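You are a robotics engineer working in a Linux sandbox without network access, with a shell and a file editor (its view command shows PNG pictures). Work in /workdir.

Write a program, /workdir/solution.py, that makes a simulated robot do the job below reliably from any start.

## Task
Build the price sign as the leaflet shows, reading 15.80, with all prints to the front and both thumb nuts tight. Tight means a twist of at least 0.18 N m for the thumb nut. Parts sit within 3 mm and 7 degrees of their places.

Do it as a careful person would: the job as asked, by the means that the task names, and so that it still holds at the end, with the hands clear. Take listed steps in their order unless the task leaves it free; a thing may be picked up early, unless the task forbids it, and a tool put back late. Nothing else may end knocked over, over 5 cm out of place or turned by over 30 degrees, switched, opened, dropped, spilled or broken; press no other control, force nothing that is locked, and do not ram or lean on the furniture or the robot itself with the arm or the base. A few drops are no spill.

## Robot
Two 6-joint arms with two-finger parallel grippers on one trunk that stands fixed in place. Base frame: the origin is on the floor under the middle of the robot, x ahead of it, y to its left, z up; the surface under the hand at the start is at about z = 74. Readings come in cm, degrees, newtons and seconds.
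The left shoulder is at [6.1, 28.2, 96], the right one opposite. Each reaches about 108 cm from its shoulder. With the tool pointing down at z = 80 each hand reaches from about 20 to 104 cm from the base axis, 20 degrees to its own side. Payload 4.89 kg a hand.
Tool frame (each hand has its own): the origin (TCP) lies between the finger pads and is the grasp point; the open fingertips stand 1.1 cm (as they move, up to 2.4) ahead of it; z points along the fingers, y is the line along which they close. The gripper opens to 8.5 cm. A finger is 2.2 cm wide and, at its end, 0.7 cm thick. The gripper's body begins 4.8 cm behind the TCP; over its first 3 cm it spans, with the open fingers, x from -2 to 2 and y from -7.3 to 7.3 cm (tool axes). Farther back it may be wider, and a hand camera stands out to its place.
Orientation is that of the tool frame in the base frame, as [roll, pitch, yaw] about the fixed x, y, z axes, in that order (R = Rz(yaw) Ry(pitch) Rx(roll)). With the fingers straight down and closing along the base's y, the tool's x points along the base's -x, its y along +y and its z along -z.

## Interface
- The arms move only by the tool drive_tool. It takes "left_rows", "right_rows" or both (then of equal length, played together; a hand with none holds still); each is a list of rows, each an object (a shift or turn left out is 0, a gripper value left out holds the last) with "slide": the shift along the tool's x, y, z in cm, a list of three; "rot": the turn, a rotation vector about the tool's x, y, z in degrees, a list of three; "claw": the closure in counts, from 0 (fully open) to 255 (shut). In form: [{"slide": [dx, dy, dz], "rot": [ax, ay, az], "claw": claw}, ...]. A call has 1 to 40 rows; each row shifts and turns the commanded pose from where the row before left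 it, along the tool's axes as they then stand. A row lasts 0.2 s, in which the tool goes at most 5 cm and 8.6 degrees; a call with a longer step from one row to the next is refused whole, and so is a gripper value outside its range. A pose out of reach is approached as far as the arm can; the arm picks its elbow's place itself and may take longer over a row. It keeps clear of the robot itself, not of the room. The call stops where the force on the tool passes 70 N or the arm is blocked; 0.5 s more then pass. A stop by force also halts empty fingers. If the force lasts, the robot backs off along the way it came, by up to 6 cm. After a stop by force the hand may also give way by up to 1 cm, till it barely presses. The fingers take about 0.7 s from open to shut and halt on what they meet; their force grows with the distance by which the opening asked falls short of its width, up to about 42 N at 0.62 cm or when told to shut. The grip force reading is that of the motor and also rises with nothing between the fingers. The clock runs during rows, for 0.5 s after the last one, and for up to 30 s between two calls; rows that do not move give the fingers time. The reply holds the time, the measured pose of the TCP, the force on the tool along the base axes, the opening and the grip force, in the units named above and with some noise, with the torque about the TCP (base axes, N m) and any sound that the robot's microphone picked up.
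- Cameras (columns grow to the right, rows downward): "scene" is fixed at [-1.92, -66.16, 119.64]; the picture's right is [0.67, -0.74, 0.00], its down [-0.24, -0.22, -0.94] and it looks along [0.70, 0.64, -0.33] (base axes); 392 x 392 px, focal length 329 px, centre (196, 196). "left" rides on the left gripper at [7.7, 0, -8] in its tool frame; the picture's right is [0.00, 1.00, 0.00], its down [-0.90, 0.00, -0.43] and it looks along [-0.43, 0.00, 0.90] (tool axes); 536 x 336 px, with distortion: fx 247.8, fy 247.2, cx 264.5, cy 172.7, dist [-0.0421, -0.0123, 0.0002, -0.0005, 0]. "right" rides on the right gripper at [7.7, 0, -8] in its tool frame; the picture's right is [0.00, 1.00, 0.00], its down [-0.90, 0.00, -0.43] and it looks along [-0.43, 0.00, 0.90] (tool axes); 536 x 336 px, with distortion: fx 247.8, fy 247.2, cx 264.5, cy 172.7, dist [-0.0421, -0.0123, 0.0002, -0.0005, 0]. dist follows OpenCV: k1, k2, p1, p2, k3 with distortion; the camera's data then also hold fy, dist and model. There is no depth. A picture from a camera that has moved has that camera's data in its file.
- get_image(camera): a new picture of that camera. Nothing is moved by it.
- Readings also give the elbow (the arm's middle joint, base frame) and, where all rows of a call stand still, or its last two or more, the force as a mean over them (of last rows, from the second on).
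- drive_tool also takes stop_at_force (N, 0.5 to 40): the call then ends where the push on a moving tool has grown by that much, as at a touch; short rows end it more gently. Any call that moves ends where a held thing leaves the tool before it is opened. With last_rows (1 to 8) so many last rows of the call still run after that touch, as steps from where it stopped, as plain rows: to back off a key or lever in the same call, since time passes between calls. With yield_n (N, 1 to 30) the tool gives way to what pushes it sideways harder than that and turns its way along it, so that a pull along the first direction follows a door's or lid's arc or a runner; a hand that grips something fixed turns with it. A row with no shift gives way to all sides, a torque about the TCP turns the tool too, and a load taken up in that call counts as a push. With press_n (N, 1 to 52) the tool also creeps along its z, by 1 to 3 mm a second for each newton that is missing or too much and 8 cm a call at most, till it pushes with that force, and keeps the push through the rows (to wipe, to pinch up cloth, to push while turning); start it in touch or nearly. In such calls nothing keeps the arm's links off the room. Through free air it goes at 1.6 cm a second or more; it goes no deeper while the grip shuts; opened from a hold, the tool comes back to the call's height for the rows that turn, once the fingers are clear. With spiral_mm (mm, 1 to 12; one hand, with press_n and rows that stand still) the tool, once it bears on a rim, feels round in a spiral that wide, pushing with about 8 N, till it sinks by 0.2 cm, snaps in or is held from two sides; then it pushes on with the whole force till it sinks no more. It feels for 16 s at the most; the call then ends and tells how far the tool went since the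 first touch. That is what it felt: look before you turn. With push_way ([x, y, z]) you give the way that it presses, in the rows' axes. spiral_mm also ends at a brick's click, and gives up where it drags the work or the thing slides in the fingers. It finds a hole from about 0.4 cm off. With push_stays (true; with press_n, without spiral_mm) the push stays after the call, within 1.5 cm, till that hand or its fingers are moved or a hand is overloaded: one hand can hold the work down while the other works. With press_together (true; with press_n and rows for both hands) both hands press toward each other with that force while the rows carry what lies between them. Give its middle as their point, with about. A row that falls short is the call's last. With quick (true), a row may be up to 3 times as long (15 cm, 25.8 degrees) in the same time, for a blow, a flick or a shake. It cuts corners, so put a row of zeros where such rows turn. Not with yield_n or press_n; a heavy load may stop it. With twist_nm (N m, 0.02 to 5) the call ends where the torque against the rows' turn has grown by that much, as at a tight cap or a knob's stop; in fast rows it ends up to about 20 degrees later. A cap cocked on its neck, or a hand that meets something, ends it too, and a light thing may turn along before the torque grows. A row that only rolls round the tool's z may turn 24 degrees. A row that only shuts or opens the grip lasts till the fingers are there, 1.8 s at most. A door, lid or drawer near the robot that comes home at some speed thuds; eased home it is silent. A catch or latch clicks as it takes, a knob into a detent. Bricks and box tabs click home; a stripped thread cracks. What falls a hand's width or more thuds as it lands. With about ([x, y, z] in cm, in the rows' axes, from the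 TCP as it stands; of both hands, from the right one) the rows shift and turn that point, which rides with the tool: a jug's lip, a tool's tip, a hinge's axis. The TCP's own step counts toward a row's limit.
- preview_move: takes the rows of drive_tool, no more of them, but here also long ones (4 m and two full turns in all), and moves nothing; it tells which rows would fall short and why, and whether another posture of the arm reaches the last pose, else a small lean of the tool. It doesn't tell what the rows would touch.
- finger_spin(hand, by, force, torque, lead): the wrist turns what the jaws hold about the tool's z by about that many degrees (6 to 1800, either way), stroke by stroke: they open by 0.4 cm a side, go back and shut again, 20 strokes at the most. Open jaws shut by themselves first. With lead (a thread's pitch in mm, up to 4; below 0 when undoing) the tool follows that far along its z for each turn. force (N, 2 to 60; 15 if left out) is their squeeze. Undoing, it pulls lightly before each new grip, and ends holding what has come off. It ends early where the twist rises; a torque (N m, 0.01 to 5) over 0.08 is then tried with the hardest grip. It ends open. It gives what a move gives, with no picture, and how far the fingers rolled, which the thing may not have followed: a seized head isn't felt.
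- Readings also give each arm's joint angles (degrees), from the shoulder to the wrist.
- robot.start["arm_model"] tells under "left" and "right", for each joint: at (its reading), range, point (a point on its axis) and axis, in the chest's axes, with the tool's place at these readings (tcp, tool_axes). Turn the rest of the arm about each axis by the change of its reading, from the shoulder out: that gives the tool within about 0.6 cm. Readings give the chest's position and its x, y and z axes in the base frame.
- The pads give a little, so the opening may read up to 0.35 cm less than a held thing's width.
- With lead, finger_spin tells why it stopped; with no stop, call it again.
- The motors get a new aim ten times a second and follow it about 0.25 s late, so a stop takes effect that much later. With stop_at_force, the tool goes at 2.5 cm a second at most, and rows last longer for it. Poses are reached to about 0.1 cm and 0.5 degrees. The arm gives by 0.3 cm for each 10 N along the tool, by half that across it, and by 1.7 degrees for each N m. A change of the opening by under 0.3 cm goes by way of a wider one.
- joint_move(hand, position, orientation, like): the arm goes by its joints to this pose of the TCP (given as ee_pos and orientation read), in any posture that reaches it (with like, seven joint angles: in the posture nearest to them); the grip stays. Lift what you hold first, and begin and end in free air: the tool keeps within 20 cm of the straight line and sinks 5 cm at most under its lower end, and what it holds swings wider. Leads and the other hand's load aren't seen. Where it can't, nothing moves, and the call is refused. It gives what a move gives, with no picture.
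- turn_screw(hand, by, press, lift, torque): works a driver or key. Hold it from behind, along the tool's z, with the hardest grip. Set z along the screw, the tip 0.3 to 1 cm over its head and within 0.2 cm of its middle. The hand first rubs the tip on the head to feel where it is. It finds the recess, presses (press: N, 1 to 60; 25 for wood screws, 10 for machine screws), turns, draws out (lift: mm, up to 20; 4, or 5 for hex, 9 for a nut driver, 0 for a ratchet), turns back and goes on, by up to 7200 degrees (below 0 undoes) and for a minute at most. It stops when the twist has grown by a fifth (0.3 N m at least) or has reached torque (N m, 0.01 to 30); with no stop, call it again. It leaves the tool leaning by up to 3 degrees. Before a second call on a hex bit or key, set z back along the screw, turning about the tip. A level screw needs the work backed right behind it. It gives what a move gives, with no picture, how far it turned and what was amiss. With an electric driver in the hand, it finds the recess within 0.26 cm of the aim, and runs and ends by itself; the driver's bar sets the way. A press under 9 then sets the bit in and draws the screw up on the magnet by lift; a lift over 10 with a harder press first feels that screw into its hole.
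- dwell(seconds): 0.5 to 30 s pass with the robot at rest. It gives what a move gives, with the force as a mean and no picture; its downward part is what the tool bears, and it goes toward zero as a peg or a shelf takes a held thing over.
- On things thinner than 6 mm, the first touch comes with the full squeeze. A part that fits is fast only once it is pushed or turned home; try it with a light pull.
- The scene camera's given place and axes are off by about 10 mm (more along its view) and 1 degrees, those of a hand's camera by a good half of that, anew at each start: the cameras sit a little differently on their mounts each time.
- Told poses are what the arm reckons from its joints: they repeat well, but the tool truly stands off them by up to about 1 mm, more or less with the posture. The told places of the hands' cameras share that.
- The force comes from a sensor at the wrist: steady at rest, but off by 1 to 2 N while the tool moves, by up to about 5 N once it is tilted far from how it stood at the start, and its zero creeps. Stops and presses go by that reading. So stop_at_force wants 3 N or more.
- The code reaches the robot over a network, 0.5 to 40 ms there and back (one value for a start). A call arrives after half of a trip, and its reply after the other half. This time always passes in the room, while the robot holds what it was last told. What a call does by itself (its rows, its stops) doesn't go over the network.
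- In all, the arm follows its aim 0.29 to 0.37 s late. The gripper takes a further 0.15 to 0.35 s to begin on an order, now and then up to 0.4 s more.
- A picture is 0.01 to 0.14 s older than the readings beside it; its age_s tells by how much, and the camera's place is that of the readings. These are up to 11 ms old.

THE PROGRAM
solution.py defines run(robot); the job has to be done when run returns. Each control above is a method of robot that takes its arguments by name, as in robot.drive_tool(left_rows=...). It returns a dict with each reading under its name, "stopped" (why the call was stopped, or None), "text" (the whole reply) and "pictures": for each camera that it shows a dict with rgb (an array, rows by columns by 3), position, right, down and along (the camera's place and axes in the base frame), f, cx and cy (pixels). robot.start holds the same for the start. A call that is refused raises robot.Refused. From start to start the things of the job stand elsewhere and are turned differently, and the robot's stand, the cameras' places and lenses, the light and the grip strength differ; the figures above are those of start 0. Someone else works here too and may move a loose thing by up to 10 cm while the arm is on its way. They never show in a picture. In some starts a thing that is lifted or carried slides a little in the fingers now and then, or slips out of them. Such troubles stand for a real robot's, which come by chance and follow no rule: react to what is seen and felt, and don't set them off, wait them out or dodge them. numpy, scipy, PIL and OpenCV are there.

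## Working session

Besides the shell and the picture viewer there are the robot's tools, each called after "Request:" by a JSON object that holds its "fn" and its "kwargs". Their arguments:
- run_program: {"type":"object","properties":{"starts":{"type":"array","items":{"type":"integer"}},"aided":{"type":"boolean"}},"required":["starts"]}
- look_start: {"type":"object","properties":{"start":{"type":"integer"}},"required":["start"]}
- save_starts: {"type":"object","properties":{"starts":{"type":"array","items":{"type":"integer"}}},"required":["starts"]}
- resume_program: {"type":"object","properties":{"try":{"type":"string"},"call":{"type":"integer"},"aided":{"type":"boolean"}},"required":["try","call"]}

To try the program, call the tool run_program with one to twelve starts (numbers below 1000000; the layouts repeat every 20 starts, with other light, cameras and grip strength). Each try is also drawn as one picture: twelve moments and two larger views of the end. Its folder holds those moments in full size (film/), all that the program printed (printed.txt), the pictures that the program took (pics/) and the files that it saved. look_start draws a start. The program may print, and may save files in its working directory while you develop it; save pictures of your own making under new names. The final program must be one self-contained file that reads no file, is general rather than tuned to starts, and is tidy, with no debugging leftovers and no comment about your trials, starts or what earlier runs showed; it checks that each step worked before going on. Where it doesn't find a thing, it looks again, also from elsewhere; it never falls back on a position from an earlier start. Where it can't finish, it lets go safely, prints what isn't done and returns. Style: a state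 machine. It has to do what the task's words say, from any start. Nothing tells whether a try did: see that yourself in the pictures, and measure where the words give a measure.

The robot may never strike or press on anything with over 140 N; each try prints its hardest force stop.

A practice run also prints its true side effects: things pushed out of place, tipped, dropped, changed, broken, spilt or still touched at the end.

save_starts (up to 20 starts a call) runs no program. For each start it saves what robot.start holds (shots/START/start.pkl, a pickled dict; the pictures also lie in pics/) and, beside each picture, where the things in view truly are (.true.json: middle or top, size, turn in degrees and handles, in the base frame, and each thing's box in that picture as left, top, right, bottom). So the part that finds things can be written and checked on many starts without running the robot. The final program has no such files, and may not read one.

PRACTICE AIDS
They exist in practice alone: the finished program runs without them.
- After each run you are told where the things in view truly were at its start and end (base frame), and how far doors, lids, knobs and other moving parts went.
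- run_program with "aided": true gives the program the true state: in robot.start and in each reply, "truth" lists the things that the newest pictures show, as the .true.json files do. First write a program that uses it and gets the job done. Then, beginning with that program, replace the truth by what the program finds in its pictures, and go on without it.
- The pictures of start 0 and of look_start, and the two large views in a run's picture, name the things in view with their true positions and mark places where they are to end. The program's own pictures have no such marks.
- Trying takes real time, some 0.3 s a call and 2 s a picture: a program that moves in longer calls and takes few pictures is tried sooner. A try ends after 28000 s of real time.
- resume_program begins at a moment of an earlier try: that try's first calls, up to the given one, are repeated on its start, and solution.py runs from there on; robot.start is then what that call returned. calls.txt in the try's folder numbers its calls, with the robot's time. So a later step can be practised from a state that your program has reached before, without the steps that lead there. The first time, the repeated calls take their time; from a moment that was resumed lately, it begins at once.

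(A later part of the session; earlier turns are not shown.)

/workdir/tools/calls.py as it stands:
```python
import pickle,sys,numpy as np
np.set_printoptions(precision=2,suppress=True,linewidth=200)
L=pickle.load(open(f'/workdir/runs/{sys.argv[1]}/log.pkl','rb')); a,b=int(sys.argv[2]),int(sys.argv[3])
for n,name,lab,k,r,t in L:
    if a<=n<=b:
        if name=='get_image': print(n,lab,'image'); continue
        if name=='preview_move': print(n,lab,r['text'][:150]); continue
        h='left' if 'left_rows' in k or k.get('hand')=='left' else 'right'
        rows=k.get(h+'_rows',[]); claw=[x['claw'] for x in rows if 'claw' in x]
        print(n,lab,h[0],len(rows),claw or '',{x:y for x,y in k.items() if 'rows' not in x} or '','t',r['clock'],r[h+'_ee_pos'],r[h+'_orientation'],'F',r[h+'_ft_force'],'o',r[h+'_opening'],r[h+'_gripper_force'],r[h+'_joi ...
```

```bash
cd /workdir && cat src/n_rescue.py src/p_end.py
```

```text
    # ------------------------------------------------------------ states: a part that has fallen

    def recover(self):
        """Look from high up for a part that has slipped out or is not where it should be."""
        scene, arm, part, how = self.scene, self.arm, self.part, self.how
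        if arm.load is not None:
            part.pose, arm.load = arm.pose @ arm.load.pose, None
        if part in scene.things:
            scene.things.remove(part)
        part.carrier, part.astray, self.pinch, self.grip = None, True, None, None
        self.shaken = part.kind in ('tile', 'post')
        self.floor = TABLE_HEIGHT + max(12, how.seat + how.entry + part.height + 2)
        arm.slide(shift(z=np.clip(self.floor + 4 - arm.aim[2, 3], 0.5, 10)) @ arm.aim, 1.5, stop_at_force=30)
        near = part.middle
        self.stand_up()
        self.use(self.arms_for(near[1] if abs(near[1]) > 14 else 0)[0])
        self.arm.open(8.5)
        searches = [self.wide_views(near)]
        if self.false_leads:
            self.look_over()
            searches.append(self.overview)
        leads = [lead for views in searches if views for lead in Silhouette(part, views, scene).candidates(near)]
        note('leads', *[np.r_[spot, merit] for spot, merit in leads])

        def promise(lead):
            spot, merit = lead
            followed = sum(np.linalg.norm(spot - old) < 4 for old in self.false_leads)
            return merit - 0.005 * np.linalg.norm(spot[:2] - near[:2]) - 0.15 * followed

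        self.leads = [spot for spot, _ in sorted(leads, key=promise, reverse=True)[:2]] + [near]
        return 'examine'

    def examine(self):
        """Follow the next lead, and measure from close by how the part lies."""
        scene, part = self.scene, self.part
        if not self.leads:
            raise Trouble(f'the {part.name} was not found')
        spot, size = self.leads.pop(0), np.ptp(bounds(part.solids), axis=0).max()
        self.floor = max(TABLE_HEIGHT + 10, spot[2] + min(size / 2, spot[2] - TABLE_HEIGHT) + 3)
        distances = max(20, 1.2 * size) + np.array([0, 4, 9, 15])
        for arm in self.arms_for(spot[1] if abs(spot[1]) > 14 else 0):
            self.use(arm)
            arm.open(8.5)
            views = taken(self.peek(spot, yaw, distances, (0, 12), (0, 25, -25, 50, -50)) for yaw in (-100, 0, 100))
            if len(views) > 1:
                break
        pose, merit = Silhouette(part, views, scene).trace(spot) if len(views) > 1 else (None, 0.0)
        note('merit', len(views), merit)
        if merit < LEAST_MERIT - 0.01 * min(len(self.false_leads), 18):
            self.false_leads.append(spot)
            return 'examine'
        part.pose = pose
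        if part.kind == 'bar' and tilt_of(pose) > 90:
            part.pose = pose @ shift(z=1.4) @ turn('x', 180)
        if part.kind == 'post' and tilt_of(pose) < 10:
            part.pose = pose @ turn('z', groove_turn(views, part) or 0)
        oriented = part.kind not in PRINTED or orient(part, views)
        if not oriented and abs(pose[2, 1]) < 0.8:
            fronts = [self.peek(part.middle, heading(pose) + more, distances + 4, (-22, -12, 0), (0, 20, -20, 40, -40))
                      for more in (90, -90)]
            oriented = orient(part, taken(fronts))
        scene.things.append(part)
        self.floor, self.side_view, self.oriented = TABLE_HEIGHT, views[len(views) // 2], oriented
        traced(self, oriented)
        return 'take_up'

    def take_up(self):
        """Go on in the usual way if the part stands upright with room for the hand; else it has to be pinched."""
        part = self.part
        holder = self.scene.square_up(part) if part.kind in PRINTED else None
        note('holder', getattr(holder, 'kind', None), error(self, part))
        if part.kind == 'nut' and tilt_of(part.pose) < 10 and self.near_seat(0.4):
            part.pose, part.carrier, part.astray = self.seat(0), self.base, False
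            return 'choose'
        if self.oriented and tilt_of(part.pose) < 4 and len(self.failed_grips) < 4:
            part.pose = planar(*part.pose[:3, 3], yaw_of(part.pose))
            arm = self.best_arm()
            if self.grips(arm)[0].room > 0.3:
                self.use(arm)
                part.carrier = holder
                return 'approach'
        return 'rescue'

    def fits_sign(self, arm, pinch):
        """Whether the arm can put the board or the star in its place while it holds it that way."""
        tool = self.seat(0) @ pinch.hold
        if self.part.kind in RESTS or not self.oriented or pinch.width > 1 or lean_of(tool) > 50:
            return False
        there = arm.reach(tool)
        if there is None or arm.reach(shift(z=self.how.hover + 2) @ tool) is None:
            return False
        return arm.room([tool], self.obstacles(arm, self.part), there[0], opening=pinch.opening)[0] > 0.5

    def ranked_pinches(self):
        """The pinches of the part, each with an arm, best first."""
        part, options = self.part, []
        others = [t for t in self.scene.things if t is not part] + self.scene.walls()
        for pinch, arm in product(pinches(part, others)[:200], self.arms.values()):
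            tool = part.pose @ pinch.hold
            tried = sum(gap(tool, old)[0] < 1.5 and gap(tool, old)[1] < 40 for old in self.pinched)
            across = max(0.0, -np.sign(HOMES[arm.side][1, 3]) * tool[1, 3])
            worth = pinch.merit - 0.4 * tried - max(0.01 * across, 0.04 * across - 0.45) + 0.05 * (arm is self.arm)
            if part.kind not in RESTS:
                worth += 1.2 if self.fits_sign(arm, pinch) else 1.0 * leaves_room(part, pinch)
            options.append((worth, pinch, arm))
        return [option[1:] for option in sorted(options, key=lambda option: -option[0])]

    def reach_pinch(self):
        """Bring a hand to just short of the best pinch that it has a free way to; gives that pinch, or None."""
        others, tries = self.scene.shapes(self.part), {arm: 0 for arm in self.arms.values()}
        for pinch, arm in self.ranked_pinches():
            tool = self.part.pose @ pinch.hold
            if tries[arm] > 12 or not arm.can_pinch(tool, pinch.opening, others, -0.05):
                continue
            tries[arm] += 1
            self.use(arm)
            arm.open(pinch.opening)
            path = arm.route(tool @ shift(z=-6), self.obstacles(arm), (tool, shift(z=6) @ tool))
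            if path is not None:
                self.pinched.append(tool)
                arm.insist(arm.follow(path))
                return pinch
        return None

    def rescue(self):
        """Pinch the part as it lies, and lift it."""
        part = self.part
        if len(self.pinched) >= MOST_PINCHES:
            return 'give_up'
        pinch = self.reach_pinch()
        if pinch is None:
            return 'drag'
        arm, tool = self.arm, part.pose @ pinch.hold
        direct = self.fits_sign(arm, pinch)
        note('pinch', arm.side, pinch.width, pinch.merit, 'lean', lean_of(tool), lean_of(pinch.rest @ pinch.hold), 'rest', tilt_of(pinch.rest), pinch.drop)
        arm.insist(arm.slide(tool @ shift(z=-2), 1.0, stop_at_force=8))
        arm.settle(tool @ shift(z=-2), within=0.06)
        if not arm.feel(arm.aim @ shift(z=2)):
            arm.insist(gap(arm.pose, tool)[0] < 0.5)
            arm.back_off(finger_tip(pinch.width) - finger_tip(pinch.opening) + 0.03)
        arm.shut()
        note('pinched', arm.opening, arm.squeeze, arm.force, brief(inv(tool) @ arm.pose))
        if abs(arm.opening - pinch.width) > 0.4 + 0.05 * pinch.width:
            raise Trouble(f'the fingers did not close on the {part.name}')
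        self.scene.things.remove(part)
        self.pinch, arm.held_width = pinch, pinch.width
        arm.load = Body(part.solids, frame((inv(arm.pose) @ part.pose)[:3, 3], pinch.hold[:3, :3].T))
        arm.load.pose[1, 3] = inv(pinch.hold)[1, 3]
        arm.insist(arm.slide(shift(z=5) @ arm.aim, 0.5, stop_at_force=15))
        look(self, 'lifted')
        if direct:
            self.pinch, self.grip, part.astray = None, Grip(arm, 0, 0, 0, 0), False
            return 'carry'
        self.offers = 0
        return 'set_down' if part.kind in RESTS or not leaves_room(part, pinch) else 'offer'

    def resting_places(self):
        """The free places for the pinched part, best first. Where it is to lie, the next pinch has to be in reach."""
        part, rest, others = self.part, self.pinch.rest, self.scene.shapes(self.part)
        places = self.scene.free_places(part, rest, self.arm.pose @ self.arm.load.pose, self.pinched[:-1])
        options = list(product(sequels(part, rest) if tilt_of(rest) > 80 else (), self.arms.values()))

        def hindered(place):
            return sum(not arm.can_pinch(place @ pinch.hold, pinch.opening, others, 0.5) for pinch, arm in options)

        return sorted(places, key=lambda place: max(hindered(place), len(options) / 2))

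    def set_down(self):
        """Bring the pinched part to its rest at a free place."""
        scene, part, arm, pinch = self.scene, self.part, self.arm, self.pinch
        obstacles = self.obstacles(arm)
        for place in self.resting_places():
            goal = self.over(place, pinch.drop)
            there, clear = arm.reach(goal), goal @ shift(z=-6)
            if there is not None and arm.room([shift(z=2.5) @ goal], obstacles, there[0])[0] > 0.3 \
                    and arm.room([goal], obstacles, there[0], opening=pinch.opening)[0] > 0.3:
                path = arm.route(shift(z=4.5) @ goal, obstacles, (goal, clear, shift(z=8) @ clear))
                if path is not None:
                    break
        else:
            raise Trouble(f'the {arm.side} arm has no free way to a free place')
        arm.insist(arm.follow(path))
        if arm.slide(shift(z=1.5) @ goal, 0.5, stop_at_force=8):
            arm.settle(shift(z=1.5) @ goal, within=0.2)
            arm.feel(shift(z=-1.5 - 0.6 * (pinch.drop == 0)) @ arm.aim, 5.0)
        note('set', str(arm.stopped)[:20], arm.force, brief(inv(place) @ arm.pose @ arm.load.pose))
        look(self, 'set')
        self.let_go(place, None)
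        self.stand_up()
        scene.things.remove(part)
        self.pinch, self.leads, self.failed_grips = None, [part.middle], []
        return 'examine'

    def drag(self):
        """Press a fingertip on a part that the fingers can't get round, and draw it to where there is more room."""
        scene, part = self.scene, self.part
        for (tool, way), arm in product(drags(part, scene.shapes(part))[:40], self.both_arms):
            if arm.reach(tool) is not None and arm.reach(way @ tool) is not None:
                self.use(arm)
                arm.shut()
                path = arm.route(shift(z=6) @ tool, self.obstacles(arm), (tool, way @ tool))
                if path is not None:
                    break
        else:
            raise Trouble(f'no hand has a free way to the {part.name}')
        self.pinched.append(tool)
        note('drag', arm.side, brief(tool), way[:2, 3])
        arm.insist(arm.follow(path))
        if arm.slide(shift(z=1.0) @ tool, 0.5, stop_at_force=8) and not arm.feel(shift(z=-0.5) @ tool, 4.0):
            arm.drive(rows_through(arm.aim, line(arm.aim, way @ arm.aim, 0.4))[0], press_n=5, yield_n=10)
            arm.aim = arm.pose
            part.pose = way @ part.pose
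        self.stand_up()
        scene.things.remove(part)
        self.leads = [part.middle]
        return 'examine'

    # ------------------------------------------------------------ states: from one hand to the other

    def offer(self):
        """Hold the board or the star, which can't stand by itself, upright in the air for the other hand."""
        scene, part, arm = self.scene, self.part, self.arm
        taker, options = self.other(arm), []
        for (x, y), yaw in product(MEETING_SPOTS, range(0, 360, 15)):
            place = planar(x, y, MEETING_HEIGHT, yaw)
            joints = arm.posture(self.over(place, 0))
            if joints is not None and taker.reach(planar(x, y, MEETING_HEIGHT + 16, 0) @ DOWN) is not None:
                strain = abs(joints[4] - 90) + 0.5 * abs(joints[2] - 105) + 0.1 * abs(joints[5] - arm.joints[5])
                options.append((strain + 0.3 * max(0, abs(joints[3] - 90) - 60), place))
        arm.slide(shift(z=max(0.0, MEETING_HEIGHT - arm.aim[2, 3])) @ arm.aim, 2.0, stop_at_force=15)
        for _, place in sorted(options, key=lambda option: option[0])[:15]:
            goal = self.over(place, 0)
            path = arm.route(goal, self.obstacles(arm), [goal @ shift(z=-8)])
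            if path is not None:
                break
        else:
            raise Trouble(f'the {arm.side} arm has no free way to the other hand')
        note('offer', brief(place), lean_of(goal))
        arm.insist(arm.follow(path))
        arm.settle(goal, within=0.2)
        scene.things.append(part)
        scene.hand = pieces([Body(hand_solids(arm.opening), arm.pose)])
        self.giver, self.arm = arm, taker
        return 'hand_over'

    def hand_over(self):
        """See with the free hand's camera how the other hand holds the part; take it if it is upright."""
        scene, part, giver = self.scene, self.part, self.giver
        giver.read(self.robot.dwell(seconds=0.5))
        part.pose, self.offers = giver.pose @ giver.load.pose, self.offers + 1
        if giver.lost_load or self.offers > MOST_OFFERS:
            self.end_offer()
            return 'recover' if giver.lost_load else 'set_down'
        self.arm.open(8.5)
        far = heading(part.pose) + (90 if part.pose[:3, 1] @ giver.pose[:3, 2] < 0 else -90)
        views = taken(self.peek(part.middle, far + more, (22, 26, 30), (-22, -12, 0), (0, 15, -15))
                      for more in (-40, 40, 0))
        share, miss = scene.measure(part, views, HELD_STEPS, spread(0.5, 0.3, 0.3, 4, 2, 3))
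        note('offered', len(views), share, brief(miss))
        if share < 0.35:
            raise Trouble(f'the {part.name} was not seen in the {giver.side} hand')
        part.pose = part.pose @ miss
        self.oriented = self.oriented or orient(part, views)
        giver.load.pose = inv(giver.pose) @ part.pose
        traced(self, self.oriented)
        if not self.oriented:
            raise Trouble(f'the print of the {part.name} was not seen')
        if tilt_of(part.pose) > 3:
            self.end_offer()
            return 'offer'
        part.pose, self.side_view = planar(*part.pose[:3, 3], yaw_of(part.pose)), views[-1]
        return 'approach'

    def end_offer(self):
        """Go on with the hand that holds the part."""
        self.use(self.giver)
        self.scene.things.remove(self.part)
        self.giver, self.scene.hand = None, []

    def part_hands(self):
        """Both hands hold the part: the first lets go and leaves."""
        arm, giver = self.arm, self.giver
        giver.load = None
        giver.open(self.pinch.opening)
        giver.slide(giver.aim @ shift(z=-7), 1.0, stop_at_force=30)
        arm.slide(shift(z=4) @ arm.aim, 1.0, stop_at_force=12)
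        self.scene.hand = pieces([Body(hand_solids(arm.opening), arm.pose),
                                  Body(arm.load.solids, arm.pose @ arm.load.pose)])
        self.go_home(giver)
        self.giver, self.pinch, self.scene.hand = None, None, []
        return 'carry'

    # ------------------------------------------------------------ states: ending

    def give_up(self):
        """Set down what a hand still holds, and let go."""
        if self.giver is not None:
            self.end_offer() if self.arm.load is None else self.part_hands()
        if self.arm.lost_load:
            self.arm.load = None
        if self.arm.load is not None:
            self.set_down() if self.pinch else self.put_back()
        elif self.part is not None:
            self.withdraw()
        return 'finish'

    def finish(self):
        self.use(self.other(self.arm))
        self.go_home(self.arm)
        return 'end'

    def report(self):
        undone = [name for step, (name, _) in enumerate(STEPS) if step not in self.fitted]
        if undone:
            say('Not done; still to be fitted:', ', '.join(undone))
        if self.unconfirmed:
            say('Fitted, but not seen to sit right:', ', '.join(self.unconfirmed))
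        if not undone and not self.unconfirmed:
            say('The sign is built, and both nuts are tight.')
```

```bash
cd /workdir && cat runs/061_start280/printed.txt | cut -c1-200 | tail -30; echo; tail -70 runs/061_start280/notes.txt | cut -c1-220
```

```text
TRACED 753 nut at [ 71.6 -20.3  74.8] tilt 0 True err [ 0.06 -0.03  0.  ] tilt 0
TRACED 781 nut at [53.  -6.  74.8] tilt 0 True err [-0.01 -0.01  0.  ] tilt 0
find: the nut is not where it was
EVENT 875 grasp nut lifted: nut held err -0.11 0.17 0.23 yaw 0.0 tilt 48 [76.3, 79.8] open 2.45
HEARD 877 carry nut ['heard: thud']
DROP 877 nut
TRACED 896 nut at [ 53.9 -40.4  74.8] tilt 180 True err [ 0.02 -0.04 -0.  ] tilt 180
TRACED 926 nut at [ 46.6 -32.7  75.2] tilt 88 True err [-0.02  0.04  0.01] tilt 90
TRACED 957 nut at [ 47.  -33.   74.8] tilt 0 True err [-0.05 -0.04  0.  ] tilt 0
HEARD 1008 carry star ['heard: thud']
DROP 1008 star
examine: the star was not found
examine: the star was not found
examine: the star was not found
examine: the star was not found
TRACED 1285 star at [ 70.7 -12.4  77.9] tilt 170 False err [ 2.56 17.68  1.76] tilt 23
drag: no hand has a free way to the star
TRACED 1328 star at [73.3  5.3 79.7] tilt 22 True err [ 0.   -0.02  0.03] tilt 23
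rescue: the left arm was stopped: stopped in row 5 (left hand): the force on the tool changed by as much as was asked; the commanded pose now lies on the row's line, as far along as the tool got
recover: the left arm has no free way to [ 31.  38. 112.]
recover: the left arm has no free way to [ 31.  38. 112.]
recover: the left arm has no free way to [ 31.  38. 112.]
recover: the left arm has no free way to [ 31.  38. 112.]
recover: the left arm has no free way to [ 31.  38. 112.]
TRACED 2157 star at [73.3  5.3 79.7] tilt 22 True err [ 0.    0.01 -0.01] tilt 23
rescue: the left arm was stopped: stopped in row 4 (left hand): the force on the tool changed by as much as was asked; the commanded pose now lies on the row's line, as far along as the tool got
recover: the left arm has no free way to [ 31.  38. 112.]
finish: the left arm has no free way to [ 31.  38. 112.]
Not done; still to be fitted: star
step 13 calls 2173 pictures 315 real 2863 own 701 clock 2840.7

    PREVIEW left hand would fall short: row 1 (row 1: joint 3 at its end (1 is at the shoulder); short by 2.6 cm and 0.0 degrees; another posture of the arm reaches the las
    PREVIEW left hand would fall short: row 1 (row 1: joint 3 at its end (1 is at the shoulder); short by 2.6 cm and 0.0 degrees; another posture of the arm reaches the las
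    PREVIEW left hand would fall short: row 1 (row 1: joint 3 at its end (1 is at the shoulder); short by 2.6 cm and 0.0 degrees; another posture of the arm reaches the las
    PREVIEW left hand would fall short: row 1 (row 1: joint 3 at its end (1 is at the shoulder); short by 2.6 cm and 0.0 degrees; another posture of the arm reaches the las
    PREVIEW left hand would fall short: row 1 (row 1: joint 3 at its end (1 is at the shoulder); short by 2.6 cm and 0.0 degrees; another posture of the arm reaches the las
    PREVIEW left hand would fall short: row 1 (row 1: joint 3 at its end (1 is at the shoulder); short by 2.6 cm and 0.0 degrees; another posture of the arm reaches the las
    PREVIEW left hand would fall short: row 1 (row 1: joint 3 at its end (1 is at the shoulder); short by 2.6 cm and 0.0 degrees; another posture of the arm reaches the las
    PREVIEW left hand would fall short: row 1 (row 1: joint 3 at its end (1 is at the shoulder); short by 2.6 cm and 0.0 degrees; another posture of the arm reaches the las
    PREVIEW left hand would fall short: row 1 (row 1: joint 3 at its end (1 is at the shoulder); short by 2.6 cm and 0.0 degrees; another posture of the arm reaches the las
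    PREVIEW left hand would fall short: row 1 (row 1: joint 3 at its end (1 is at the shoulder); short by 2.6 cm and 0.0 degrees; another posture of the arm reaches the las
    PREVIEW left hand would fall short: row 1 (row 1: joint 3 at its end (1 is at the shoulder); short by 2.6 cm and 0.0 degrees; another posture of the arm reaches the las
    PREVIEW left hand would fall short: row 1 (row 1: joint 3 at its end (1 is at the shoulder); short by 2.6 cm and 0.0 degrees; another posture of the arm reaches the las
    PREVIEW left hand would fall short: row 1 (row 1: joint 3 at its end (1 is at the shoulder); short by 2.6 cm and 0.0 degrees; another posture of the arm reaches the las
    PREVIEW left hand would fall short: row 1 (row 1: joint 3 at its end (1 is at the shoulder); short by 2.6 cm and 0.0 degrees; another posture of the arm reaches the las
    PREVIEW left hand would fall short: row 1 (row 1: joint 3 at its end (1 is at the shoulder); short by 2.6 cm and 0.0 degrees; another posture of the arm reaches the las
    PREVIEW left hand would fall short: row 1 (row 1: joint 3 at its end (1 is at the shoulder); short by 2.6 cm and 0.0 degrees; another posture of the arm reaches the las
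    PREVIEW left hand would fall short: row 1 (row 1: joint 3 at its end (1 is at the shoulder); short by 2.6 cm and 0.0 degrees; another posture of the arm reaches the las
    PREVIEW left hand would fall short: row 1 (row 1: joint 3 at its end (1 is at the shoulder); short by 2.6 cm and 0.0 degrees; another posture of the arm reaches the las
    PREVIEW left hand would fall short: row 1 (row 1: joint 3 at its end (1 is at the shoulder); short by 2.6 cm and 0.0 degrees; another posture of the arm reaches the las
    PREVIEW left hand would fall short: row 1 (row 1: joint 3 at its end (1 is at the shoulder); short by 2.6 cm and 0.0 degrees; another posture of the arm reaches the las
    PREVIEW left hand would fall short: row 1 (row 1: joint 3 at its end (1 is at the shoulder); short by 2.6 cm and 0.0 degrees; another posture of the arm reaches the las
    PREVIEW left hand would fall short: row 1 (row 1: joint 3 at its end (1 is at the shoulder); short by 2.6 cm and 0.0 degrees; another posture of the arm reaches the las
    PREVIEW left hand would fall short: row 1 (row 1: joint 3 at its end (1 is at the shoulder); short by 2.6 cm and 0.0 degrees; another posture of the arm reaches the las
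    PREVIEW left hand would fall short: row 1 (row 1: joint 3 at its end (1 is at the shoulder); short by 2.6 cm and 0.0 degrees; another posture of the arm reaches the las
    PREVIEW left hand would fall short: row 1 (row 1: joint 3 at its end (1 is at the shoulder); short by 2.6 cm and 0.0 degrees; another posture of the arm reaches the las
    PREVIEW left hand would fall short: row 1 (row 1: joint 3 at its end (1 is at the shoulder); short by 2.6 cm and 0.0 degrees; another posture of the arm reaches the las
    PREVIEW left hand would fall short: row 1 (row 1: joint 3 at its end (1 is at the shoulder); short by 2.6 cm and 0.0 degrees; another posture of the arm reaches the las
    PREVIEW left hand would fall short: row 1 (row 1: joint 3 at its end (1 is at the shoulder); short by 2.6 cm and 0.0 degrees; another posture of the arm reaches the las
    PREVIEW left hand would fall short: row 1 (row 1: joint 3 at its end (1 is at the shoulder); short by 2.6 cm and 0.0 degrees; another posture of the arm reaches the las
    PREVIEW left hand would fall short: row 1 (row 1: joint 3 at its end (1 is at the shoulder); short by 2.6 cm and 0.0 degrees; another posture of the arm reaches the las
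    PREVIEW left hand would fall short: row 1 (row 1: joint 3 at its end (1 is at the shoulder); short by 2.6 cm and 0.0 degrees; another posture of the arm reaches the las
    PREVIEW left hand would fall short: row 1 (row 1: joint 3 at its end (1 is at the shoulder); short by 2.6 cm and 0.0 degrees; another posture of the arm reaches the las
    trace [0.42 0.47] [0.49 0.13]
    trace [0.47 0.45 0.19] [ 0.48  0.13 -0.92]
    trace [0.48 0.49 0.19] [ 0.48  0.14 -0.98]
    trace [0.25 0.26] [-0.02 -0.15]
    trace [0.28 0.2  0.32] [-0.02 -0.11 -0.28]
    trace [0.29 0.15 0.38] [-0.01 -0.13 -0.24]
    trace [0.55 0.55] [ 0.01 -0.14]
    trace [0.61 0.66 0.13] [ 0.   -0.12 -0.33]
    trace [0.64 0.48 0.35] [-0.02 -0.16 -0.3 ]
    trace [0.34 0.15] [ 0.01 -0.01]
    trace [0.31 0.15 0.26] [ 0.01 -0.    0.  ]
    trace [0.23 0.2  0.29] [ 0.01 -0.    0.  ]
    trace [ 0.21 -0.12] [ 0.01 -0.  ]
    trace [ 0.25 -0.12  0.33] [ 0.01 -0.    0.  ]
    trace [ 0.26  0.01 -0.1 ] [ 0.   -0.01  0.  ]
    trace [ 0.34 -0.11] [ 0.01 -0.  ]
    trace [ 0.24 -0.13  0.09] [ 0.   -0.01  0.  ]
    trace [ 0.08 -0.14  0.12] [ 0.   -0.01  0.  ]
    leads [73.32  5.34 79.62  0.48] [ 72.27 -11.79  79.4    0.41] [ 81.56 -66.1   83.61   0.19] [ 71.76 -14.03  81.06   0.19] [ 79.9  -62.93  86.15   0.18] [ 79.66 -62.39  86.62   0.08]
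[2147] 2750s examine star
    trace [0.54 0.54 0.55 0.54 0.54 0.37 0.42 0.42 0.33 0.43] [0.59 0.58 0.59 0.59 0.59 0.13 0.15 0.15 0.13 0.2 ]
    trace [0.54 0.41 0.17] [ 0.58  0.19 -0.54]
    trace [0.55 0.39 0.16] [ 0.58  0.2  -0.54]
    merit 3 0.56
    orient [0.   0.96]
    TRACED 2157 star at [73.3  5.3 79.7] tilt 22 True err [ 0.    0.01 -0.01] tilt 23
[2157] 2770s take_up star
    holder None err 0.01 -0.00 -0.03 yaw -179.8 tilt 23
[2157] 2770s rescue star
    pinch left 6.86 0.34 lean 20.71 20.71 rest 22.15 0.0
    SETBACK rescue the left arm was stopped: stopped in row 4 (left hand): the force on the tool changed by as much as was asked; the commanded pose now lies on the row's line, as far along as the tool got
[2163] 2793s withdraw star
[2165] 2798s choose star
[2165] 2798s recover star
    SETBACK recover the left arm has no free way to [ 31.  38. 112.]
[2171] 2804s give_up star
[2173] 2841s finish star
    SETBACK finish the left arm has no free way to [ 31.  38. 112.]
```

```bash
cd /workdir && cat tools/state.py; python tools/calls.py 061_start280 2157 2173 j 2>&1 | cut -c1-260; grep -v "^    PREVIEW\|trace" runs/061_start280/notes.txt | sed -n '/TRACED 1328/,+30p' | cut -c1-200
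```

```text
"""offline: load(run, statefile) -> job with a dummy robot"""
import pickle, glob, sys
import numpy as np
np.set_printoptions(precision=2, suppress=True, linewidth=200)
exec(compile(''.join(open(f).read() for f in sorted(glob.glob('/workdir/src/[a-z]_*.py'))), 'all', 'exec'))
class Dummy:
    Refused = RuntimeError
    def preview_move(self, **k): return {'text': 'ok'}
def load_state(path): return undump('/workdir/runs/' + path, Dummy())
def load_log(run): return {e[0]: e for e in pickle.load(open(f'/workdir/runs/{run}/log.pkl', 'rb'))}
2157 examine star image
2158 rescue star every row is in reach
2159 rescue star r 24   t 2779.8 [33.17, -48.22, 112.02] [179.9, 0.3, -179.3] F [-0.8, 0.8, -0.2] o 8.47 0.1 [-41.9, -35.2, 0.0, 117.2, 82.1, 89.7, -42.6] 
2160 rescue star l 1 [23]  t 2781.7 [31.14, 38.02, 111.86] [180.0, -0.1, 179.7] F [-0.1, -0.6, 0.0] o 7.77 0.1 [-22.8, -39.2, 0.0, 118.7, 79.4, 90.1, -23.1] 
2161 rescue star every row is in reach
2162 rescue star l 33   t 2791.0 [74.64, 3.88, 86.08] [-164.9, 14.5, 7.1] F [0.4, -1.0, -0.1] o 7.77 0.1 [21.2, 62.0, 0.0, 33.7, 75.9, 96.5, -152.5] 
2163 rescue star l 4  {'stop_at_force': 8} t 2792.9 [74.07, 4.38, 84.17] [-165.1, 14.7, 7.1] F [0.2, -1.1, 0.7] o 7.77 0.1 [21.0, 61.0, 0.0, 38.4, 79.5, 96.4, -152.7] stopped in row 4 (left hand): the force on the tool changed by as much as w
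2164 withdraw star l 1 [5]  t 2794.0 [74.09, 4.37, 84.17] [-165.1, 14.7, 7.1] F [0.4, -1.2, -0.1] o 8.36 0.1 [21.0, 61.0, 0.0, 38.5, 79.6, 96.4, -152.7] 
2165 withdraw star l 6  {'stop_at_force': 30} t 2797.9 [74.11, 4.34, 92.18] [-165.1, 14.6, 7.1] F [0.5, -1.1, -0.8] o 8.36 0.1 [21.0, 59.5, 0.0, 29.6, 69.3, 96.4, -152.7] 
2166 recover star l 7  {'stop_at_force': 30} t 2802.3 [73.9, 4.42, 101.38] [-165.3, 14.3, 7.0] F [0.2, -1.2, -0.5] o 8.36 0.1 [21.0, 66.9, 0.0, 1.1, 48.6, 96.4, -152.7] 
2167 recover star l 3  {'stop_at_force': 30} t 2803.2 [73.79, 4.5, 101.94] [-165.4, 14.2, 7.0] F [0.3, -1.3, -0.2] o 8.36 0.0 [21.0, 66.4, 0.0, 1.2, 48.4, 96.4, -152.8] 
2168 recover star l 1 [1]  t 2804.2 [73.78, 4.49, 101.96] [-165.4, 14.2, 7.0] F [0.4, -1.3, -0.7] o 8.36 0.1 [21.0, 66.4, 0.0, 1.2, 48.4, 96.4, -152.8] 
2169 recover star image
2170 recover star image
2171 recover star image
2172 give_up star l 1 [0]  t 2839.8 [73.78, 4.49, 101.96] [-165.4, 14.2, 7.0] F [0.2, -1.4, -0.7] o 8.36 0.1 [21.0, 66.4, 0.0, 1.2, 48.4, 96.4, -152.8] 
2173 give_up star l 3  {'stop_at_force': 30} t 2840.7 [73.67, 4.6, 102.6] [-165.6, 13.9, 6.9] F [-0.4, -1.5, -0.6] o 8.36 0.0 [21.0, 65.9, 0.0, 1.2, 48.2, 96.4, -152.8] 
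    TRACED 1328 star at [73.3  5.3 79.7] tilt 22 True err [ 0.   -0.02  0.03] tilt 23
[1328] 2363s take_up star
    holder None err -0.02 -0.02 0.00 yaw 179.8 tilt 23
[1328] 2363s rescue star
    pinch left 6.86 0.33 lean 20.14 20.14 rest 22.46 0.0
    SETBACK rescue the left arm was stopped: stopped in row 5 (left hand): the force on the tool changed by as much as was asked; the commanded pose now lies on the row's line, as far along as the too
[1334] 2386s withdraw star
[1336] 2391s choose star
[1336] 2391s recover star
    SETBACK recover the left arm has no free way to [ 31.  38. 112.]
[1342] 2398s withdraw star
[1344] 2435s choose star
[1344] 2435s recover star
    SETBACK recover the left arm has no free way to [ 31.  38. 112.]
[1353] 2438s withdraw star
[1355] 2474s choose star
[1355] 2474s recover star
    SETBACK recover the left arm has no free way to [ 31.  38. 112.]
[1505] 2477s withdraw star
[1507] 2563s choose star
[1507] 2563s recover star
    SETBACK recover the left arm has no free way to [ 31.  38. 112.]
[1714] 2566s withdraw star
[1716] 2624s choose star
[1716] 2624s recover star
    SETBACK recover the left arm has no free way to [ 31.  38. 112.]
[1924] 2627s withdraw star
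[1926] 2684s choose star
[1926] 2684s recover star
    leads [73.32  5.34 79.62  0.48] [ 72.27 -11.79  79.4    0.41] [ 81.56 -66.1   83.61   0.19] [ 71.76 -14.03  81.06   0.19] [ 79.9  -62.93  86.15   0.18] [ 79.66 -62.39  86.62   0.08]
[2147] 2750s examine star
```

```bash
cd /workdir && cat runs/061_start259/printed.txt | cut -c1-220 | tail -50
```

```text
HEARD 219 carry unit ['heard: thud']
DROP 219 unit
TRACED 238 unit at [62.5 23.6 76.1] tilt 90 True err [0.06 0.03 0.02] tilt 90
TRACED 272 unit at [41.1  9.  77.5] tilt 0 True err [0.03 0.05 0.02] tilt 0
DROP 348 post
examine: the post was not found
examine: the post was not found
examine: the post was not found
examine: the post was not found
examine: the post was not found
examine: the post was not found
TRACED 751 post at [ 46.  -55.   79.5] tilt 66 True err [ 0.22  0.09 -1.71] tilt 72
rescue: the fingers did not close on the post
TRACED 805 post at [ 49.1 -65.1  74.8] tilt 91 True err [-3.25 10.73  2.95] tilt 73
rescue: the right arm was stopped: stopped in row 2 (right hand): the force on the tool changed by as much as was asked; the commanded pose now lies on the row's line, as far along as the tool got
TRACED 874 post at [ 57.1 -60.1  76.1] tilt 93 True err [-11.22   5.71   1.72] tilt 73
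rescue: the right arm was stopped: stopped in row 2 (right hand): the force on the tool changed by as much as was asked; the commanded pose now lies on the row's line, as far along as the tool got
TRACED 944 post at [ 57.  -60.3  75.7] tilt 91 True err [-11.06   5.86   2.11] tilt 73
rescue: the right arm was stopped: stopped in row 2 (right hand): the force on the tool changed by as much as was asked; the commanded pose now lies on the row's line, as far along as the tool got
TRACED 993 post at [ 55.7 -70.8  75.3] tilt 89 True err [-9.84 16.36  2.51] tilt 73
rescue: the right arm was stopped: stopped in row 5 (right hand): the force on the tool changed by as much as was asked; the commanded pose now lies on the row's line, as far along as the tool got
TRACED 1060 post at [ 49.1 -65.3  75.9] tilt 85 True err [-3.23 10.92  1.93] tilt 73
rescue: the fingers did not close on the post
TRACED 1120 post at [ 44.8 -54.1  77.5] tilt 103 True err [ 1.05 -0.3   0.08] tilt 74
TRACED 1152 post at [ 40.4 -37.   75. ] tilt 90 True err [-0.03  0.07  0.  ] tilt 90
TRACED 1181 post at [40.9  6.  83.2] tilt 0 True err [-0.02  0.03  0.  ] tilt 0
DROP 1310 board
examine: the board was not found
examine: the board was not found
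examine: the board was not found
examine: the right arm has no free way to [ 33. -48. 112.]
examine: the board was not found
examine: the board was not found
examine: the board was not found
examine: the board was not found
examine: the board was not found
examine: the board was not found
examine: the right arm has no free way to [ 33. -48. 112.]
examine: the board was not found
examine: the board was not found
finish: the right arm has no free way to [ 33. -48. 112.]
Not done; still to be fitted: board, rail, nut, nut, star
step 9 calls 2080 pictures 514 real 2698 own 699 clock 3093.6
```

```bash
cd /workdir && grep -v "^    PREVIEW\|trace" runs/061_start259/notes.txt | grep -n "no free way" ; grep -v "trace" runs/061_start259/notes.txt | sed -n '/DROP 1310/,+60p' | cut -c1-260; python tools/calls.py 061_start259 2070 2080 j 2>&1 | cut -c1-260; grep "PREVIEW" runs/061_start259/notes.txt | cut -c1-170 | sort | uniq -c | sort -rn | head
```

```text
453:    SETBACK examine the right arm has no free way to [ 33. -48. 112.]
535:    SETBACK examine the right arm has no free way to [ 33. -48. 112.]
562:    SETBACK finish the right arm has no free way to [ 33. -48. 112.]
2070 examine board every row is in reach
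2071 examine board r 27   t 3083.5 [60.43, 2.39, 122.39] [-180.0, 0.2, 79.9] F [0.5, -0.1, 0.0] o 8.45 0.0 [28.3, 32.2, 0.0, 35.8, 67.9, 90.1, 128.4] 
2072 examine board image
2073 examine board every row is in reach
2074 examine board r 14   t 3087.0 [58.65, 0.93, 122.37] [-180.0, 0.2, 180.0] F [1.2, 0.1, -0.2] o 8.45 0.0 [27.8, 27.3, 0.0, 43.7, 71.2, 90.0, 27.8] 
2075 examine board image
2076 examine board every row is in reach
2077 examine board r 14   t 3090.5 [60.43, -0.54, 122.38] [-179.9, 0.1, -80.0] F [0.7, 0.3, -0.5] o 8.45 0.0 [26.0, 28.3, 0.0, 42.1, 70.5, 89.9, -74.1] 
2078 examine board image
2079 give_up board r 1 [0]  t 3092.8 [60.43, -0.54, 122.39] [-179.9, 0.1, -80.0] F [0.6, 0.2, 0.0] o 8.45 0.1 [26.0, 28.3, 0.0, 42.1, 70.5, 89.9, -74.0] 
2080 give_up board r 1  {'stop_at_force': 30} t 3093.6 [60.43, -0.54, 122.39] [-179.9, 0.1, -80.0] F [0.9, 0.0, 0.1] o 8.45 0.0 [26.0, 28.3, 0.0, 42.1, 70.5, 89.9, -74.0] 
```

```bash
cd /workdir && cat src/h_stray.py
```

```text
# ---------------------------------------------------------------- a part that has fallen

TINT_OF = {'black': 'dark', 'hole': 'dark', 'white': 'cool', 'teal': 'cool', 'mirror': 'steel'}
PRINTED = ('tile', 'star', 'board')
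LEAST_MERIT = 0.58
ROUGH_CLIMB = ((24, 2.0), (12, 1.0), (6, 0.4))
FINE_CLIMB = ((100, 1.2), (50, 0.6), (20, 0.3), (8, 0.15))


def skin(solids, count):
    """About count spots on the surface of a part: their places, their areas as vectors along the normals,
    and their materials. A print counts as what it is printed on."""
    low, high = bounds(solids)
    size, plain, spots = high - low, [], []
    for s in solids:
        plain.append((np.eye(4), Solid(MATERIALS[plain[-1][1].material], s.pose, s.half, s.is_round)
                      if s.material == UNKNOWN else s))
    cell = np.sqrt(2 * (size @ np.roll(size, 1)) / count)
    for k, side in product(range(3), (-1, 1)):
        counts = np.where(np.arange(3) == k, 1, np.maximum(2, np.round(size / cell))).astype(int)
        grid = np.meshgrid(*(a + (np.arange(n) + 0.5) / n * d for a, d, n in zip(low, size, counts)))
        eye = (low + high) / 2 + 500 * side * np.eye(3)[k]
        rays = np.stack(grid, -1).reshape(-1, 3) - eye
        depth, material, normal = cast(eye, rays, plain)
        hit = np.isfinite(depth)
        normal[normal[:, k] * side < 0.1] = side * np.eye(3)[k]
        area = np.prod(size / counts) / size[k] / np.abs(normal[hit]).sum(1, keepdims=True)
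        spots.append((eye + rays[hit] * depth[hit, None], normal[hit] * area, material[hit]))
    return (np.concatenate(column) for column in zip(*spots))


class Silhouette:
    """Where several views show a part's colours that no known thing accounts for, and the poses that explain it."""

    def __init__(self, part, views, scene):
        self.part, self.views, self.scene = part, views, scene
        self.points, self.areas, self.materials = skin(part.solids, 260)
        low, high = bounds(part.solids)
        self.middle, self.half = frame((low + high) / 2), (high - low) / 2
        names = [TINT_OF.get(MATERIALS[m], MATERIALS[m]) for m in self.materials]
        names, self.layer = np.unique(names, return_inverse=True)
        self.pictures = [self.picture(view, names) for view in views]
        self.supports = Obstacles(pieces(scene.things), TABLE_HEIGHT)
        self.dice = np.random.default_rng(0)

    def picture(self, view, names):
        """The view without distortion: for each tint, 1 where it is unexplained and -1 where it is lacking;
        and the depth of the known things."""
        camera, scene = view.camera, self.scene
        grid = np.stack(np.meshgrid(*map(np.arange, camera.size)), -1)
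        rays = np.dstack([(grid - camera.centre) / camera.focal, np.ones(grid.shape[:2])])
        placed = [(t.pose, s) for t in scene.things for s in t.solids if s.material != UNKNOWN or t.kind == 'board']
        table = box('table', (scene.front_edge + 1, scene.back_edge - 3), (-75, scene.left_edge - 1),
                    (70, TABLE_HEIGHT - 0.3))
        placed += [(np.eye(4), table)] + [(view.tool, s) for s in view.masks]
        depth, material, _ = cast(view.pose[:3, 3], rays[::2, ::2].reshape(-1, 3) @ view.pose[:3, :3].T, placed)
        depth, material = (a.reshape(rays[::2, ::2].shape[:2]).repeat(2, 0).repeat(2, 1) for a in (depth, material))
        shown, layers = tints(view.sample(camera.pixels(rays), cv2.GaussianBlur(view.rgb, (0, 0), 0.7))), []
        gaps = np.ones((9, 9) if self.part.kind in PRINTED else (3, 3))
        for name in names:
            tint = cv2.morphologyEx(shown[name], cv2.MORPH_CLOSE, gaps)
            explained = (tints(PALETTE)[name] > 0.3)[material] | np.isin(material, (FIGURES, UNKNOWN)) | np.isinf(depth)
            explained = cv2.dilate(explained.astype(np.uint8), np.ones((7, 7)))
            layers.append(cv2.GaussianBlur(tint * (2 - explained) - 1, (0, 0), 1.0))
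        return np.pad(layers, ((0, 0), (1, 1), (1, 1))), np.pad(depth, 1, constant_values=np.inf)

    def weigh(self, poses):
        """For each pose, the picture area that agrees with it less that which doesn't, and the area in all."""
        poses = poses.astype(np.float32)
        points = poses[:, :3, :3] @ self.points.T.astype(np.float32) + poses[:, :3, 3:]
        areas = poses[:, :3, :3] @ self.areas.T.astype(np.float32)
        sizes = np.linalg.norm(self.areas, axis=1).astype(np.float32)
        telling = (self.materials != MIRROR) | (areas[:, 2] > 0.5 * sizes)
        lowest = points[:, 2].min(1) - TABLE_HEIGHT
        astray = np.maximum(np.maximum(-0.1 - lowest, lowest - 21), 0)
        score, total = np.zeros(len(poses)), np.full(len(poses), 1e-6)
        for view, (layers, depth) in zip(self.views, self.pictures):
            T, camera = view.pose.astype(np.float32), view.camera
            rays = points - T[:3, 3:]
            x, y, z = np.moveaxis(T[:3, :3].T @ rays, 1, 0)
            z = np.maximum(z, 14)
            area = np.maximum(-(areas * rays).sum(1), 0) / z ** 3 * float(camera.focal.prod())
            u, v = (np.clip(w / z * float(f) + float(c + 1.5), 0, n + 1).astype(int)
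                    for w, f, c, n in zip((x, y), camera.focal, camera.centre, camera.size))
            agreement = np.where(depth[v, u] < z - 0.3, -0.1, layers[self.layer, v, u] * telling)
            score += (area * agreement).sum(1)
            total += (area * telling).sum(1)
        return score - 0.3 * astray * total, total

    def climb(self, poses, stages):
        """Improve the poses by random steps; each stage gives how many to keep and the size (cm) of the steps."""
        middle, half = self.middle, self.half
        levers = np.r_[1, 1, 1, np.hypot(np.roll(half, 1), np.roll(half, 2)) / 1.5]
        for keep, size in stages:
            poses = poses[np.argsort(-self.weigh(poses)[0])[:keep]]
            keep = len(poses)
            for _ in range(8):
                steps = self.dice.normal(size=(keep * 16, 6)) * self.dice.random((keep * 16, 6)) * size / levers
                steps[::16] = 0
                tries = poses.repeat(16, 0) @ middle @ step_frames(steps) @ inv(middle)
                poses = tries[self.weigh(tries)[0].reshape(keep, 16).argmax(1) + 16 * np.arange(keep)]
        return poses[np.argsort(-self.weigh(poses)[0])]

    def turned(self, count):
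        """Poses at the origin that are turned every way, half of them square to the table."""
        turns = Rotation.from_euler('z', self.dice.uniform(0, 7, (count, 1))) * \
            Rotation.create_group('O')[self.dice.integers(0, 24, count)]
        steps = np.c_[np.zeros((count, 3)), turns.as_rotvec()]
        steps[::2, 3:] = Rotation.from_quat(self.dice.normal(size=(count, 4))).as_rotvec()[::2]
        return step_frames(steps)

    def guesses(self, count):
        """Poses on or a little over the table, each of which lays a spot of the part on an unexplained pixel."""
        guesses = [np.empty((0, 4, 4))]
        for view, (layers, _) in zip(self.views, self.pictures):
            pixels = np.argwhere(layers.max(0) > 0.2)[:, ::-1] - 1
            if len(pixels):
                poses, camera, eye = self.turned(count), view.camera, view.pose[:3, 3]
                rays = np.c_[(self.dice.choice(pixels, count) - camera.centre) / camera.focal, np.ones(count)]
                rays = rays @ view.pose[:3, :3].T
                upward = poses[:, 2, :3] @ self.areas.T / np.linalg.norm(self.areas, axis=1)
                telling = upward > np.where(self.materials == MIRROR, 0.5, -0.1)
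                chosen = self.points[(self.dice.random(telling.shape) * telling).argmax(1)]
                spots = np.einsum('nij,nj->ni', poses[:, :3, :3], chosen)
                heights = spots[:, 2] - (poses[:, 2, :3] @ self.points.T).min(1) + 8 * self.dice.random(count) ** 3
                depths = (TABLE_HEIGHT + heights - eye[2]) / np.minimum(rays[:, 2], -0.1)
                poses[:, :3, 3] = eye + rays * depths[:, None] - spots
                guesses.append(poses)
        return np.concatenate(guesses)

    def candidates(self, near):
        """The spots where the part may be and their merits, the likeliest first."""
        poses, matches = self.guesses(8000), []
        for _ in range(16):
            if len(poses):
                middles = (poses @ self.middle)[:, :2, 3]
                seed = middles[np.linalg.norm(middles - near[:2], axis=1).argmin()]
                local = np.linalg.norm(middles - seed, axis=1) < 8 + self.half.max()
                pose = self.climb(poses[local][:2000], ROUGH_CLIMB)[:1]
                matches.append((np.divide(*self.weigh(pose))[0], pose))
                poses = poses[~local]
        results = [self.polish(pose) for _, pose in sorted(matches, key=lambda match: -match[0])[:6]]
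        return [((pose @ self.middle)[:3, 3], merit) for pose, merit in sorted(results, key=lambda r: -r[1])]

    def trace(self, spot):
        """The pose of the part, which lies about the spot, and its merit."""
        around = step_frames(np.c_[spot + self.dice.normal(size=(2000, 3)), np.zeros((2000, 3))])
        poses = np.concatenate([around @ self.turned(2000) @ inv(self.middle), self.guesses(2000)])
        near = np.linalg.norm((poses @ self.middle)[:, :3, 3] - spot, axis=1) < 6
        expected = [self.part.pose] if np.linalg.norm(self.part.middle - spot) < 6 else []
        return self.polish([*self.climb(poses[near], FINE_CLIMB)[:4], *expected])

    def best_fit(self, starts):
        """Fit the part to the edges from each pose; gives the best result and its merit (up to 1)."""
        middle, results = self.middle, []
        solids = [s.moved(inv(middle)) for s in self.part.solids]
        for start in starts:
            body = Body(solids, start @ middle)
            fit = Fit(self.views, {body: spread(0.6, 0.6, 0.6, 8, 8, 8)}, self.scene.things, reaches=(5, 3, 2))
            results.append((body.pose @ inv(middle), fit.share(body)))
        poses, shares = map(np.array, zip(*results))
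        scores, totals = self.weigh(poses)
        afloat = self.supports.clearances(poses, np.c_[self.points, np.zeros(len(self.points))])
        shares -= 0.3 * ramp(afloat, 0.5, 1.5)
        note('trace', shares, scores / totals.max())
        best = np.argmax(shares + 1.5 * scores / totals.max())
        return poses[best], (2 * shares[best] + scores[best] / totals[best]) / 3

    def polish(self, poses):
        """The best pose, and its merit, that the edges give from these: as they are, squared and flipped.
        The bar looks much the same on its side as on its foot, so both are tried."""
        pose, _ = self.best_fit([*poses, *(squared(pose, self.points) for pose in poses)])
        body = self.part.solids[0].pose
        if self.part.kind == 'bar':
            roll = np.degrees(np.arctan2(*pose[2, 1:3]))
            rolled = [pose @ body @ turn('x', angle - roll) @ inv(body) for angle in (0, 90)]
            pose, _ = self.best_fit([pose, *rolled, *(squared(T, self.points) for T in rolled)])
        for axis in 'xy':
            pose, merit = self.best_fit([pose, squared(pose, self.points), pose @ body @ turn(axis, 180) @ inv(body)])
        rest = squared(pose, self.points)
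        on_table = abs(apply(rest, self.points)[:, 2].min() - TABLE_HEIGHT) < 0.01
        moved = np.linalg.norm(apply(rest, self.points) - apply(pose, self.points), axis=1).max()
        return rest if on_table and moved < 0.3 else pose, merit


def squared(pose, points):
    """The pose turned about its top till one of its axes is vertical, and set on the table if that is near."""
    k = np.abs(pose[2, :3]).argmax()
    axis, world = pose[:3, k] * np.sign(pose[2, k]), apply(pose, points)
    top = frame(world[world @ axis > np.quantile(world @ axis, 0.8) - 0.01].mean(0))
    pose = top @ frame(rot=Rotation.align_vectors([(0, 0, 1)], [axis])[0].as_matrix()) @ inv(top) @ pose
    height = apply(pose, points)[:, 2].min() - TABLE_HEIGHT
    return shift(z=-height * (height < 1.0)) @ pose


def print_on(view, part, margin=0.0):
    """The hues on the part's front."""
    width, y = (np.ptp(bounds(part.solids), axis=0)[:2] / 2).round(1)
    xs, zs = (both(3.6), (4.2, 6.4)) if part.kind == 'star' else (both(2 * width - 0.5), (1.8, 6.6))
    rgb = face(view, part, np.add(xs, (-margin, margin + 0.01)), np.add(zs, (-margin, margin + 0.01)), -y)
    return cv2.GaussianBlur(rgb / (rgb.sum(2, keepdims=True) + 20), (0, 0), 1.2)


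def orient(part, views):
    """Of the poses in which a printed part looks the same but for its print, give it the one that shows the print
    as it was read. False if none does, as when it lies on its face."""
    pose, centre, matches = part.pose, shift(z=part.height / 2), []
    for spin, flip in product((0, 180), (0,) if part.kind == 'star' else (0, 180)):
        part.pose = pose @ centre @ turn('z', spin) @ turn('y', flip) @ inv(centre)
        eyes = [apply(inv(part.pose @ centre), view.pose[:3, 3]) for view in views]
        seen = [print_on(view, part, 0.2) for view, eye in zip(views, eyes) if -eye[1] > 0.25 * np.linalg.norm(eye)]
        scores = [cv2.matchTemplate(hues, part.print, cv2.TM_CCOEFF_NORMED).max() for hues in seen
                  if hues[3:-3, 3:-3].std((0, 1)).sum() > 0.35 * part.print.std((0, 1)).sum()]
        matches.append((max(scores, default=0.0), part.pose))
    note('orient', np.array([m[0] for m in matches]))
    score, best = max(matches, key=lambda match: match[0])
    part.pose = best if score > 0.5 else pose
    return score > 0.5
```

```bash
cd /workdir && grep -v "^    PREVIEW" runs/061_start259/notes.txt | awk '/^\[13[0-9][0-9]\]/{p=1} p' | grep -v "trace \[" | head -60 | cut -c1-260; ls runs/061_start259/pics | tail -5; cat tools/mont.py | head -30
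```

```text
[1300] 1921s grasp board
    gripped 0.4 32.9 [0.5 0.  0.2]
[1308] 1931s carry board
    DROP board
[1310] 1936s recover board
    leads [ 80.52 -25.1   80.99   0.3 ] [ 43.05 -21.7   88.97   0.11] [ 42.16 -17.15  99.31   0.07] [43.53 -9.82 99.37  0.06] [ 39.39 -18.97  95.19   0.04] [ 40.72 -19.55 105.82  -0.01]
[1319] 1945s examine board
    merit 3 0.15
[1329] 1960s examine board
    merit 3 0.22
[1339] 1976s examine board
    merit 3 0.18
[1349] 1992s examine board
    SETBACK examine the board was not found
[1349] 1992s withdraw board
[1351] 1996s choose board
[1351] 1996s recover board
    leads [43.4  -1.64 76.1   0.7 ] [43.52 -2.1  78.03  0.61] [ 82.7  -27.03  79.97   0.3 ] [ 83.85 -28.72  79.1    0.25] [ 40.85 -18.36 103.38   0.12] [ 41.45 -18.63 105.35   0.04] [43.36 -1.53 74.97  0.61] [43.36 -1.53 74.97  0.61] [43.36 -1.53 74.97  0.61] 
[1382] 2026s examine board
    merit 3 0.18
[1392] 2050s examine board
    merit 3 0.25
[1402] 2065s examine board
    merit 3 0.18
[1412] 2082s examine board
    SETBACK examine the board was not found
[1412] 2082s withdraw board
[1414] 2085s choose board
[1414] 2085s recover board
    leads [ 84.34 -29.11  79.13   0.25] [ 48.71 -21.11  88.11   0.16] [ 43.28 -11.27  99.46   0.13] [ 43.14 -20.42  89.75   0.07] [45.39 -5.86 95.53  0.06] [ 41.31 -19.42 102.99   0.  ] [43.37 -1.62 74.91  0.51] [43.37 -1.62 74.91  0.51] [ 67.39 -48.72  77.81 
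[1445] 2116s examine board
    merit 3 0.21
[1455] 2138s examine board
    merit 3 0.27
[1465] 2153s examine board
    merit 3 0.17
[1475] 2171s examine board
    SETBACK examine the board was not found
[1475] 2171s withdraw board
[1477] 2174s choose board
[1477] 2174s recover board
    leads [ 85.53 -29.53  78.2    0.32] [ 44.41 -30.89  80.3    0.11] [ 41.18 -18.84 105.87   0.09] [ 42.69 -11.16 101.5    0.06] [ 42.94 -12.71  95.09   0.04] [ 42.93 -16.36  96.62   0.04] [43.34 -1.56 75.01  0.54] [43.34 -1.58 75.    0.53] [43.33 -1.59 75.  
[1508] 2205s examine board
    merit 3 0.15
[1518] 2227s examine board
    SETBACK examine the right arm has no free way to [ 33. -48. 112.]
[1519] 2230s withdraw board
[1521] 2264s choose board
[1521] 2264s recover board
    leads [43.41 -2.14 79.47  0.35] [ 86.76 -32.04  77.59   0.25] [ 43.59 -10.7   96.89   0.13] [ 46.63 -32.57  78.29   0.09] [ 42.72 -10.23  98.11   0.09] [ 40.47 -19.59 105.94   0.  ] [43.37 -1.52 75.    0.6 ] [43.37 -1.52 75.    0.6 ] [43.37 -1.52 75.    0.
[1552] 2294s examine board
    merit 3 0.19
[1562] 2319s examine board
    merit 3 0.21
[1572] 2334s examine board
    merit 3 0.16
[1582] 2350s examine board
    SETBACK examine the board was not found
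[1582] 2350s withdraw board
[1584] 2353s choose board
989_right.png
992_right.json
992_right.png
995_right.json
995_right.png
import sys, cv2, numpy as np
# usage: mont.py out scale cols files...
out=sys.argv[1]; s=float(sys.argv[2]); cols=int(sys.argv[3]); fs=sys.argv[4:]
ims=[cv2.imread(f) for f in fs]
ims=[cv2.resize(i,None,fx=s,fy=s,interpolation=cv2.INTER_CUBIC if s>=1 else cv2.INTER_AREA) for i in ims]
h=max(i.shape[0] for i in ims); w=max(i.shape[1] for i in ims)
rows=(len(ims)+cols-1)//cols
M=np.zeros((rows*h,cols*w,3),np.uint8)
for k,i in enumerate(ims):
    r,c=divmod(k,cols); M[r*h:r*h+i.shape[0],c*w:c*w+i.shape[1]]=i
    cv2.putText(M,'/'.join(fs[k].split('/')[-3:])[-34:],(c*w+3,r*h+12),0,0.4,(0,255,0),1)
cv2.imwrite(out,M)
```

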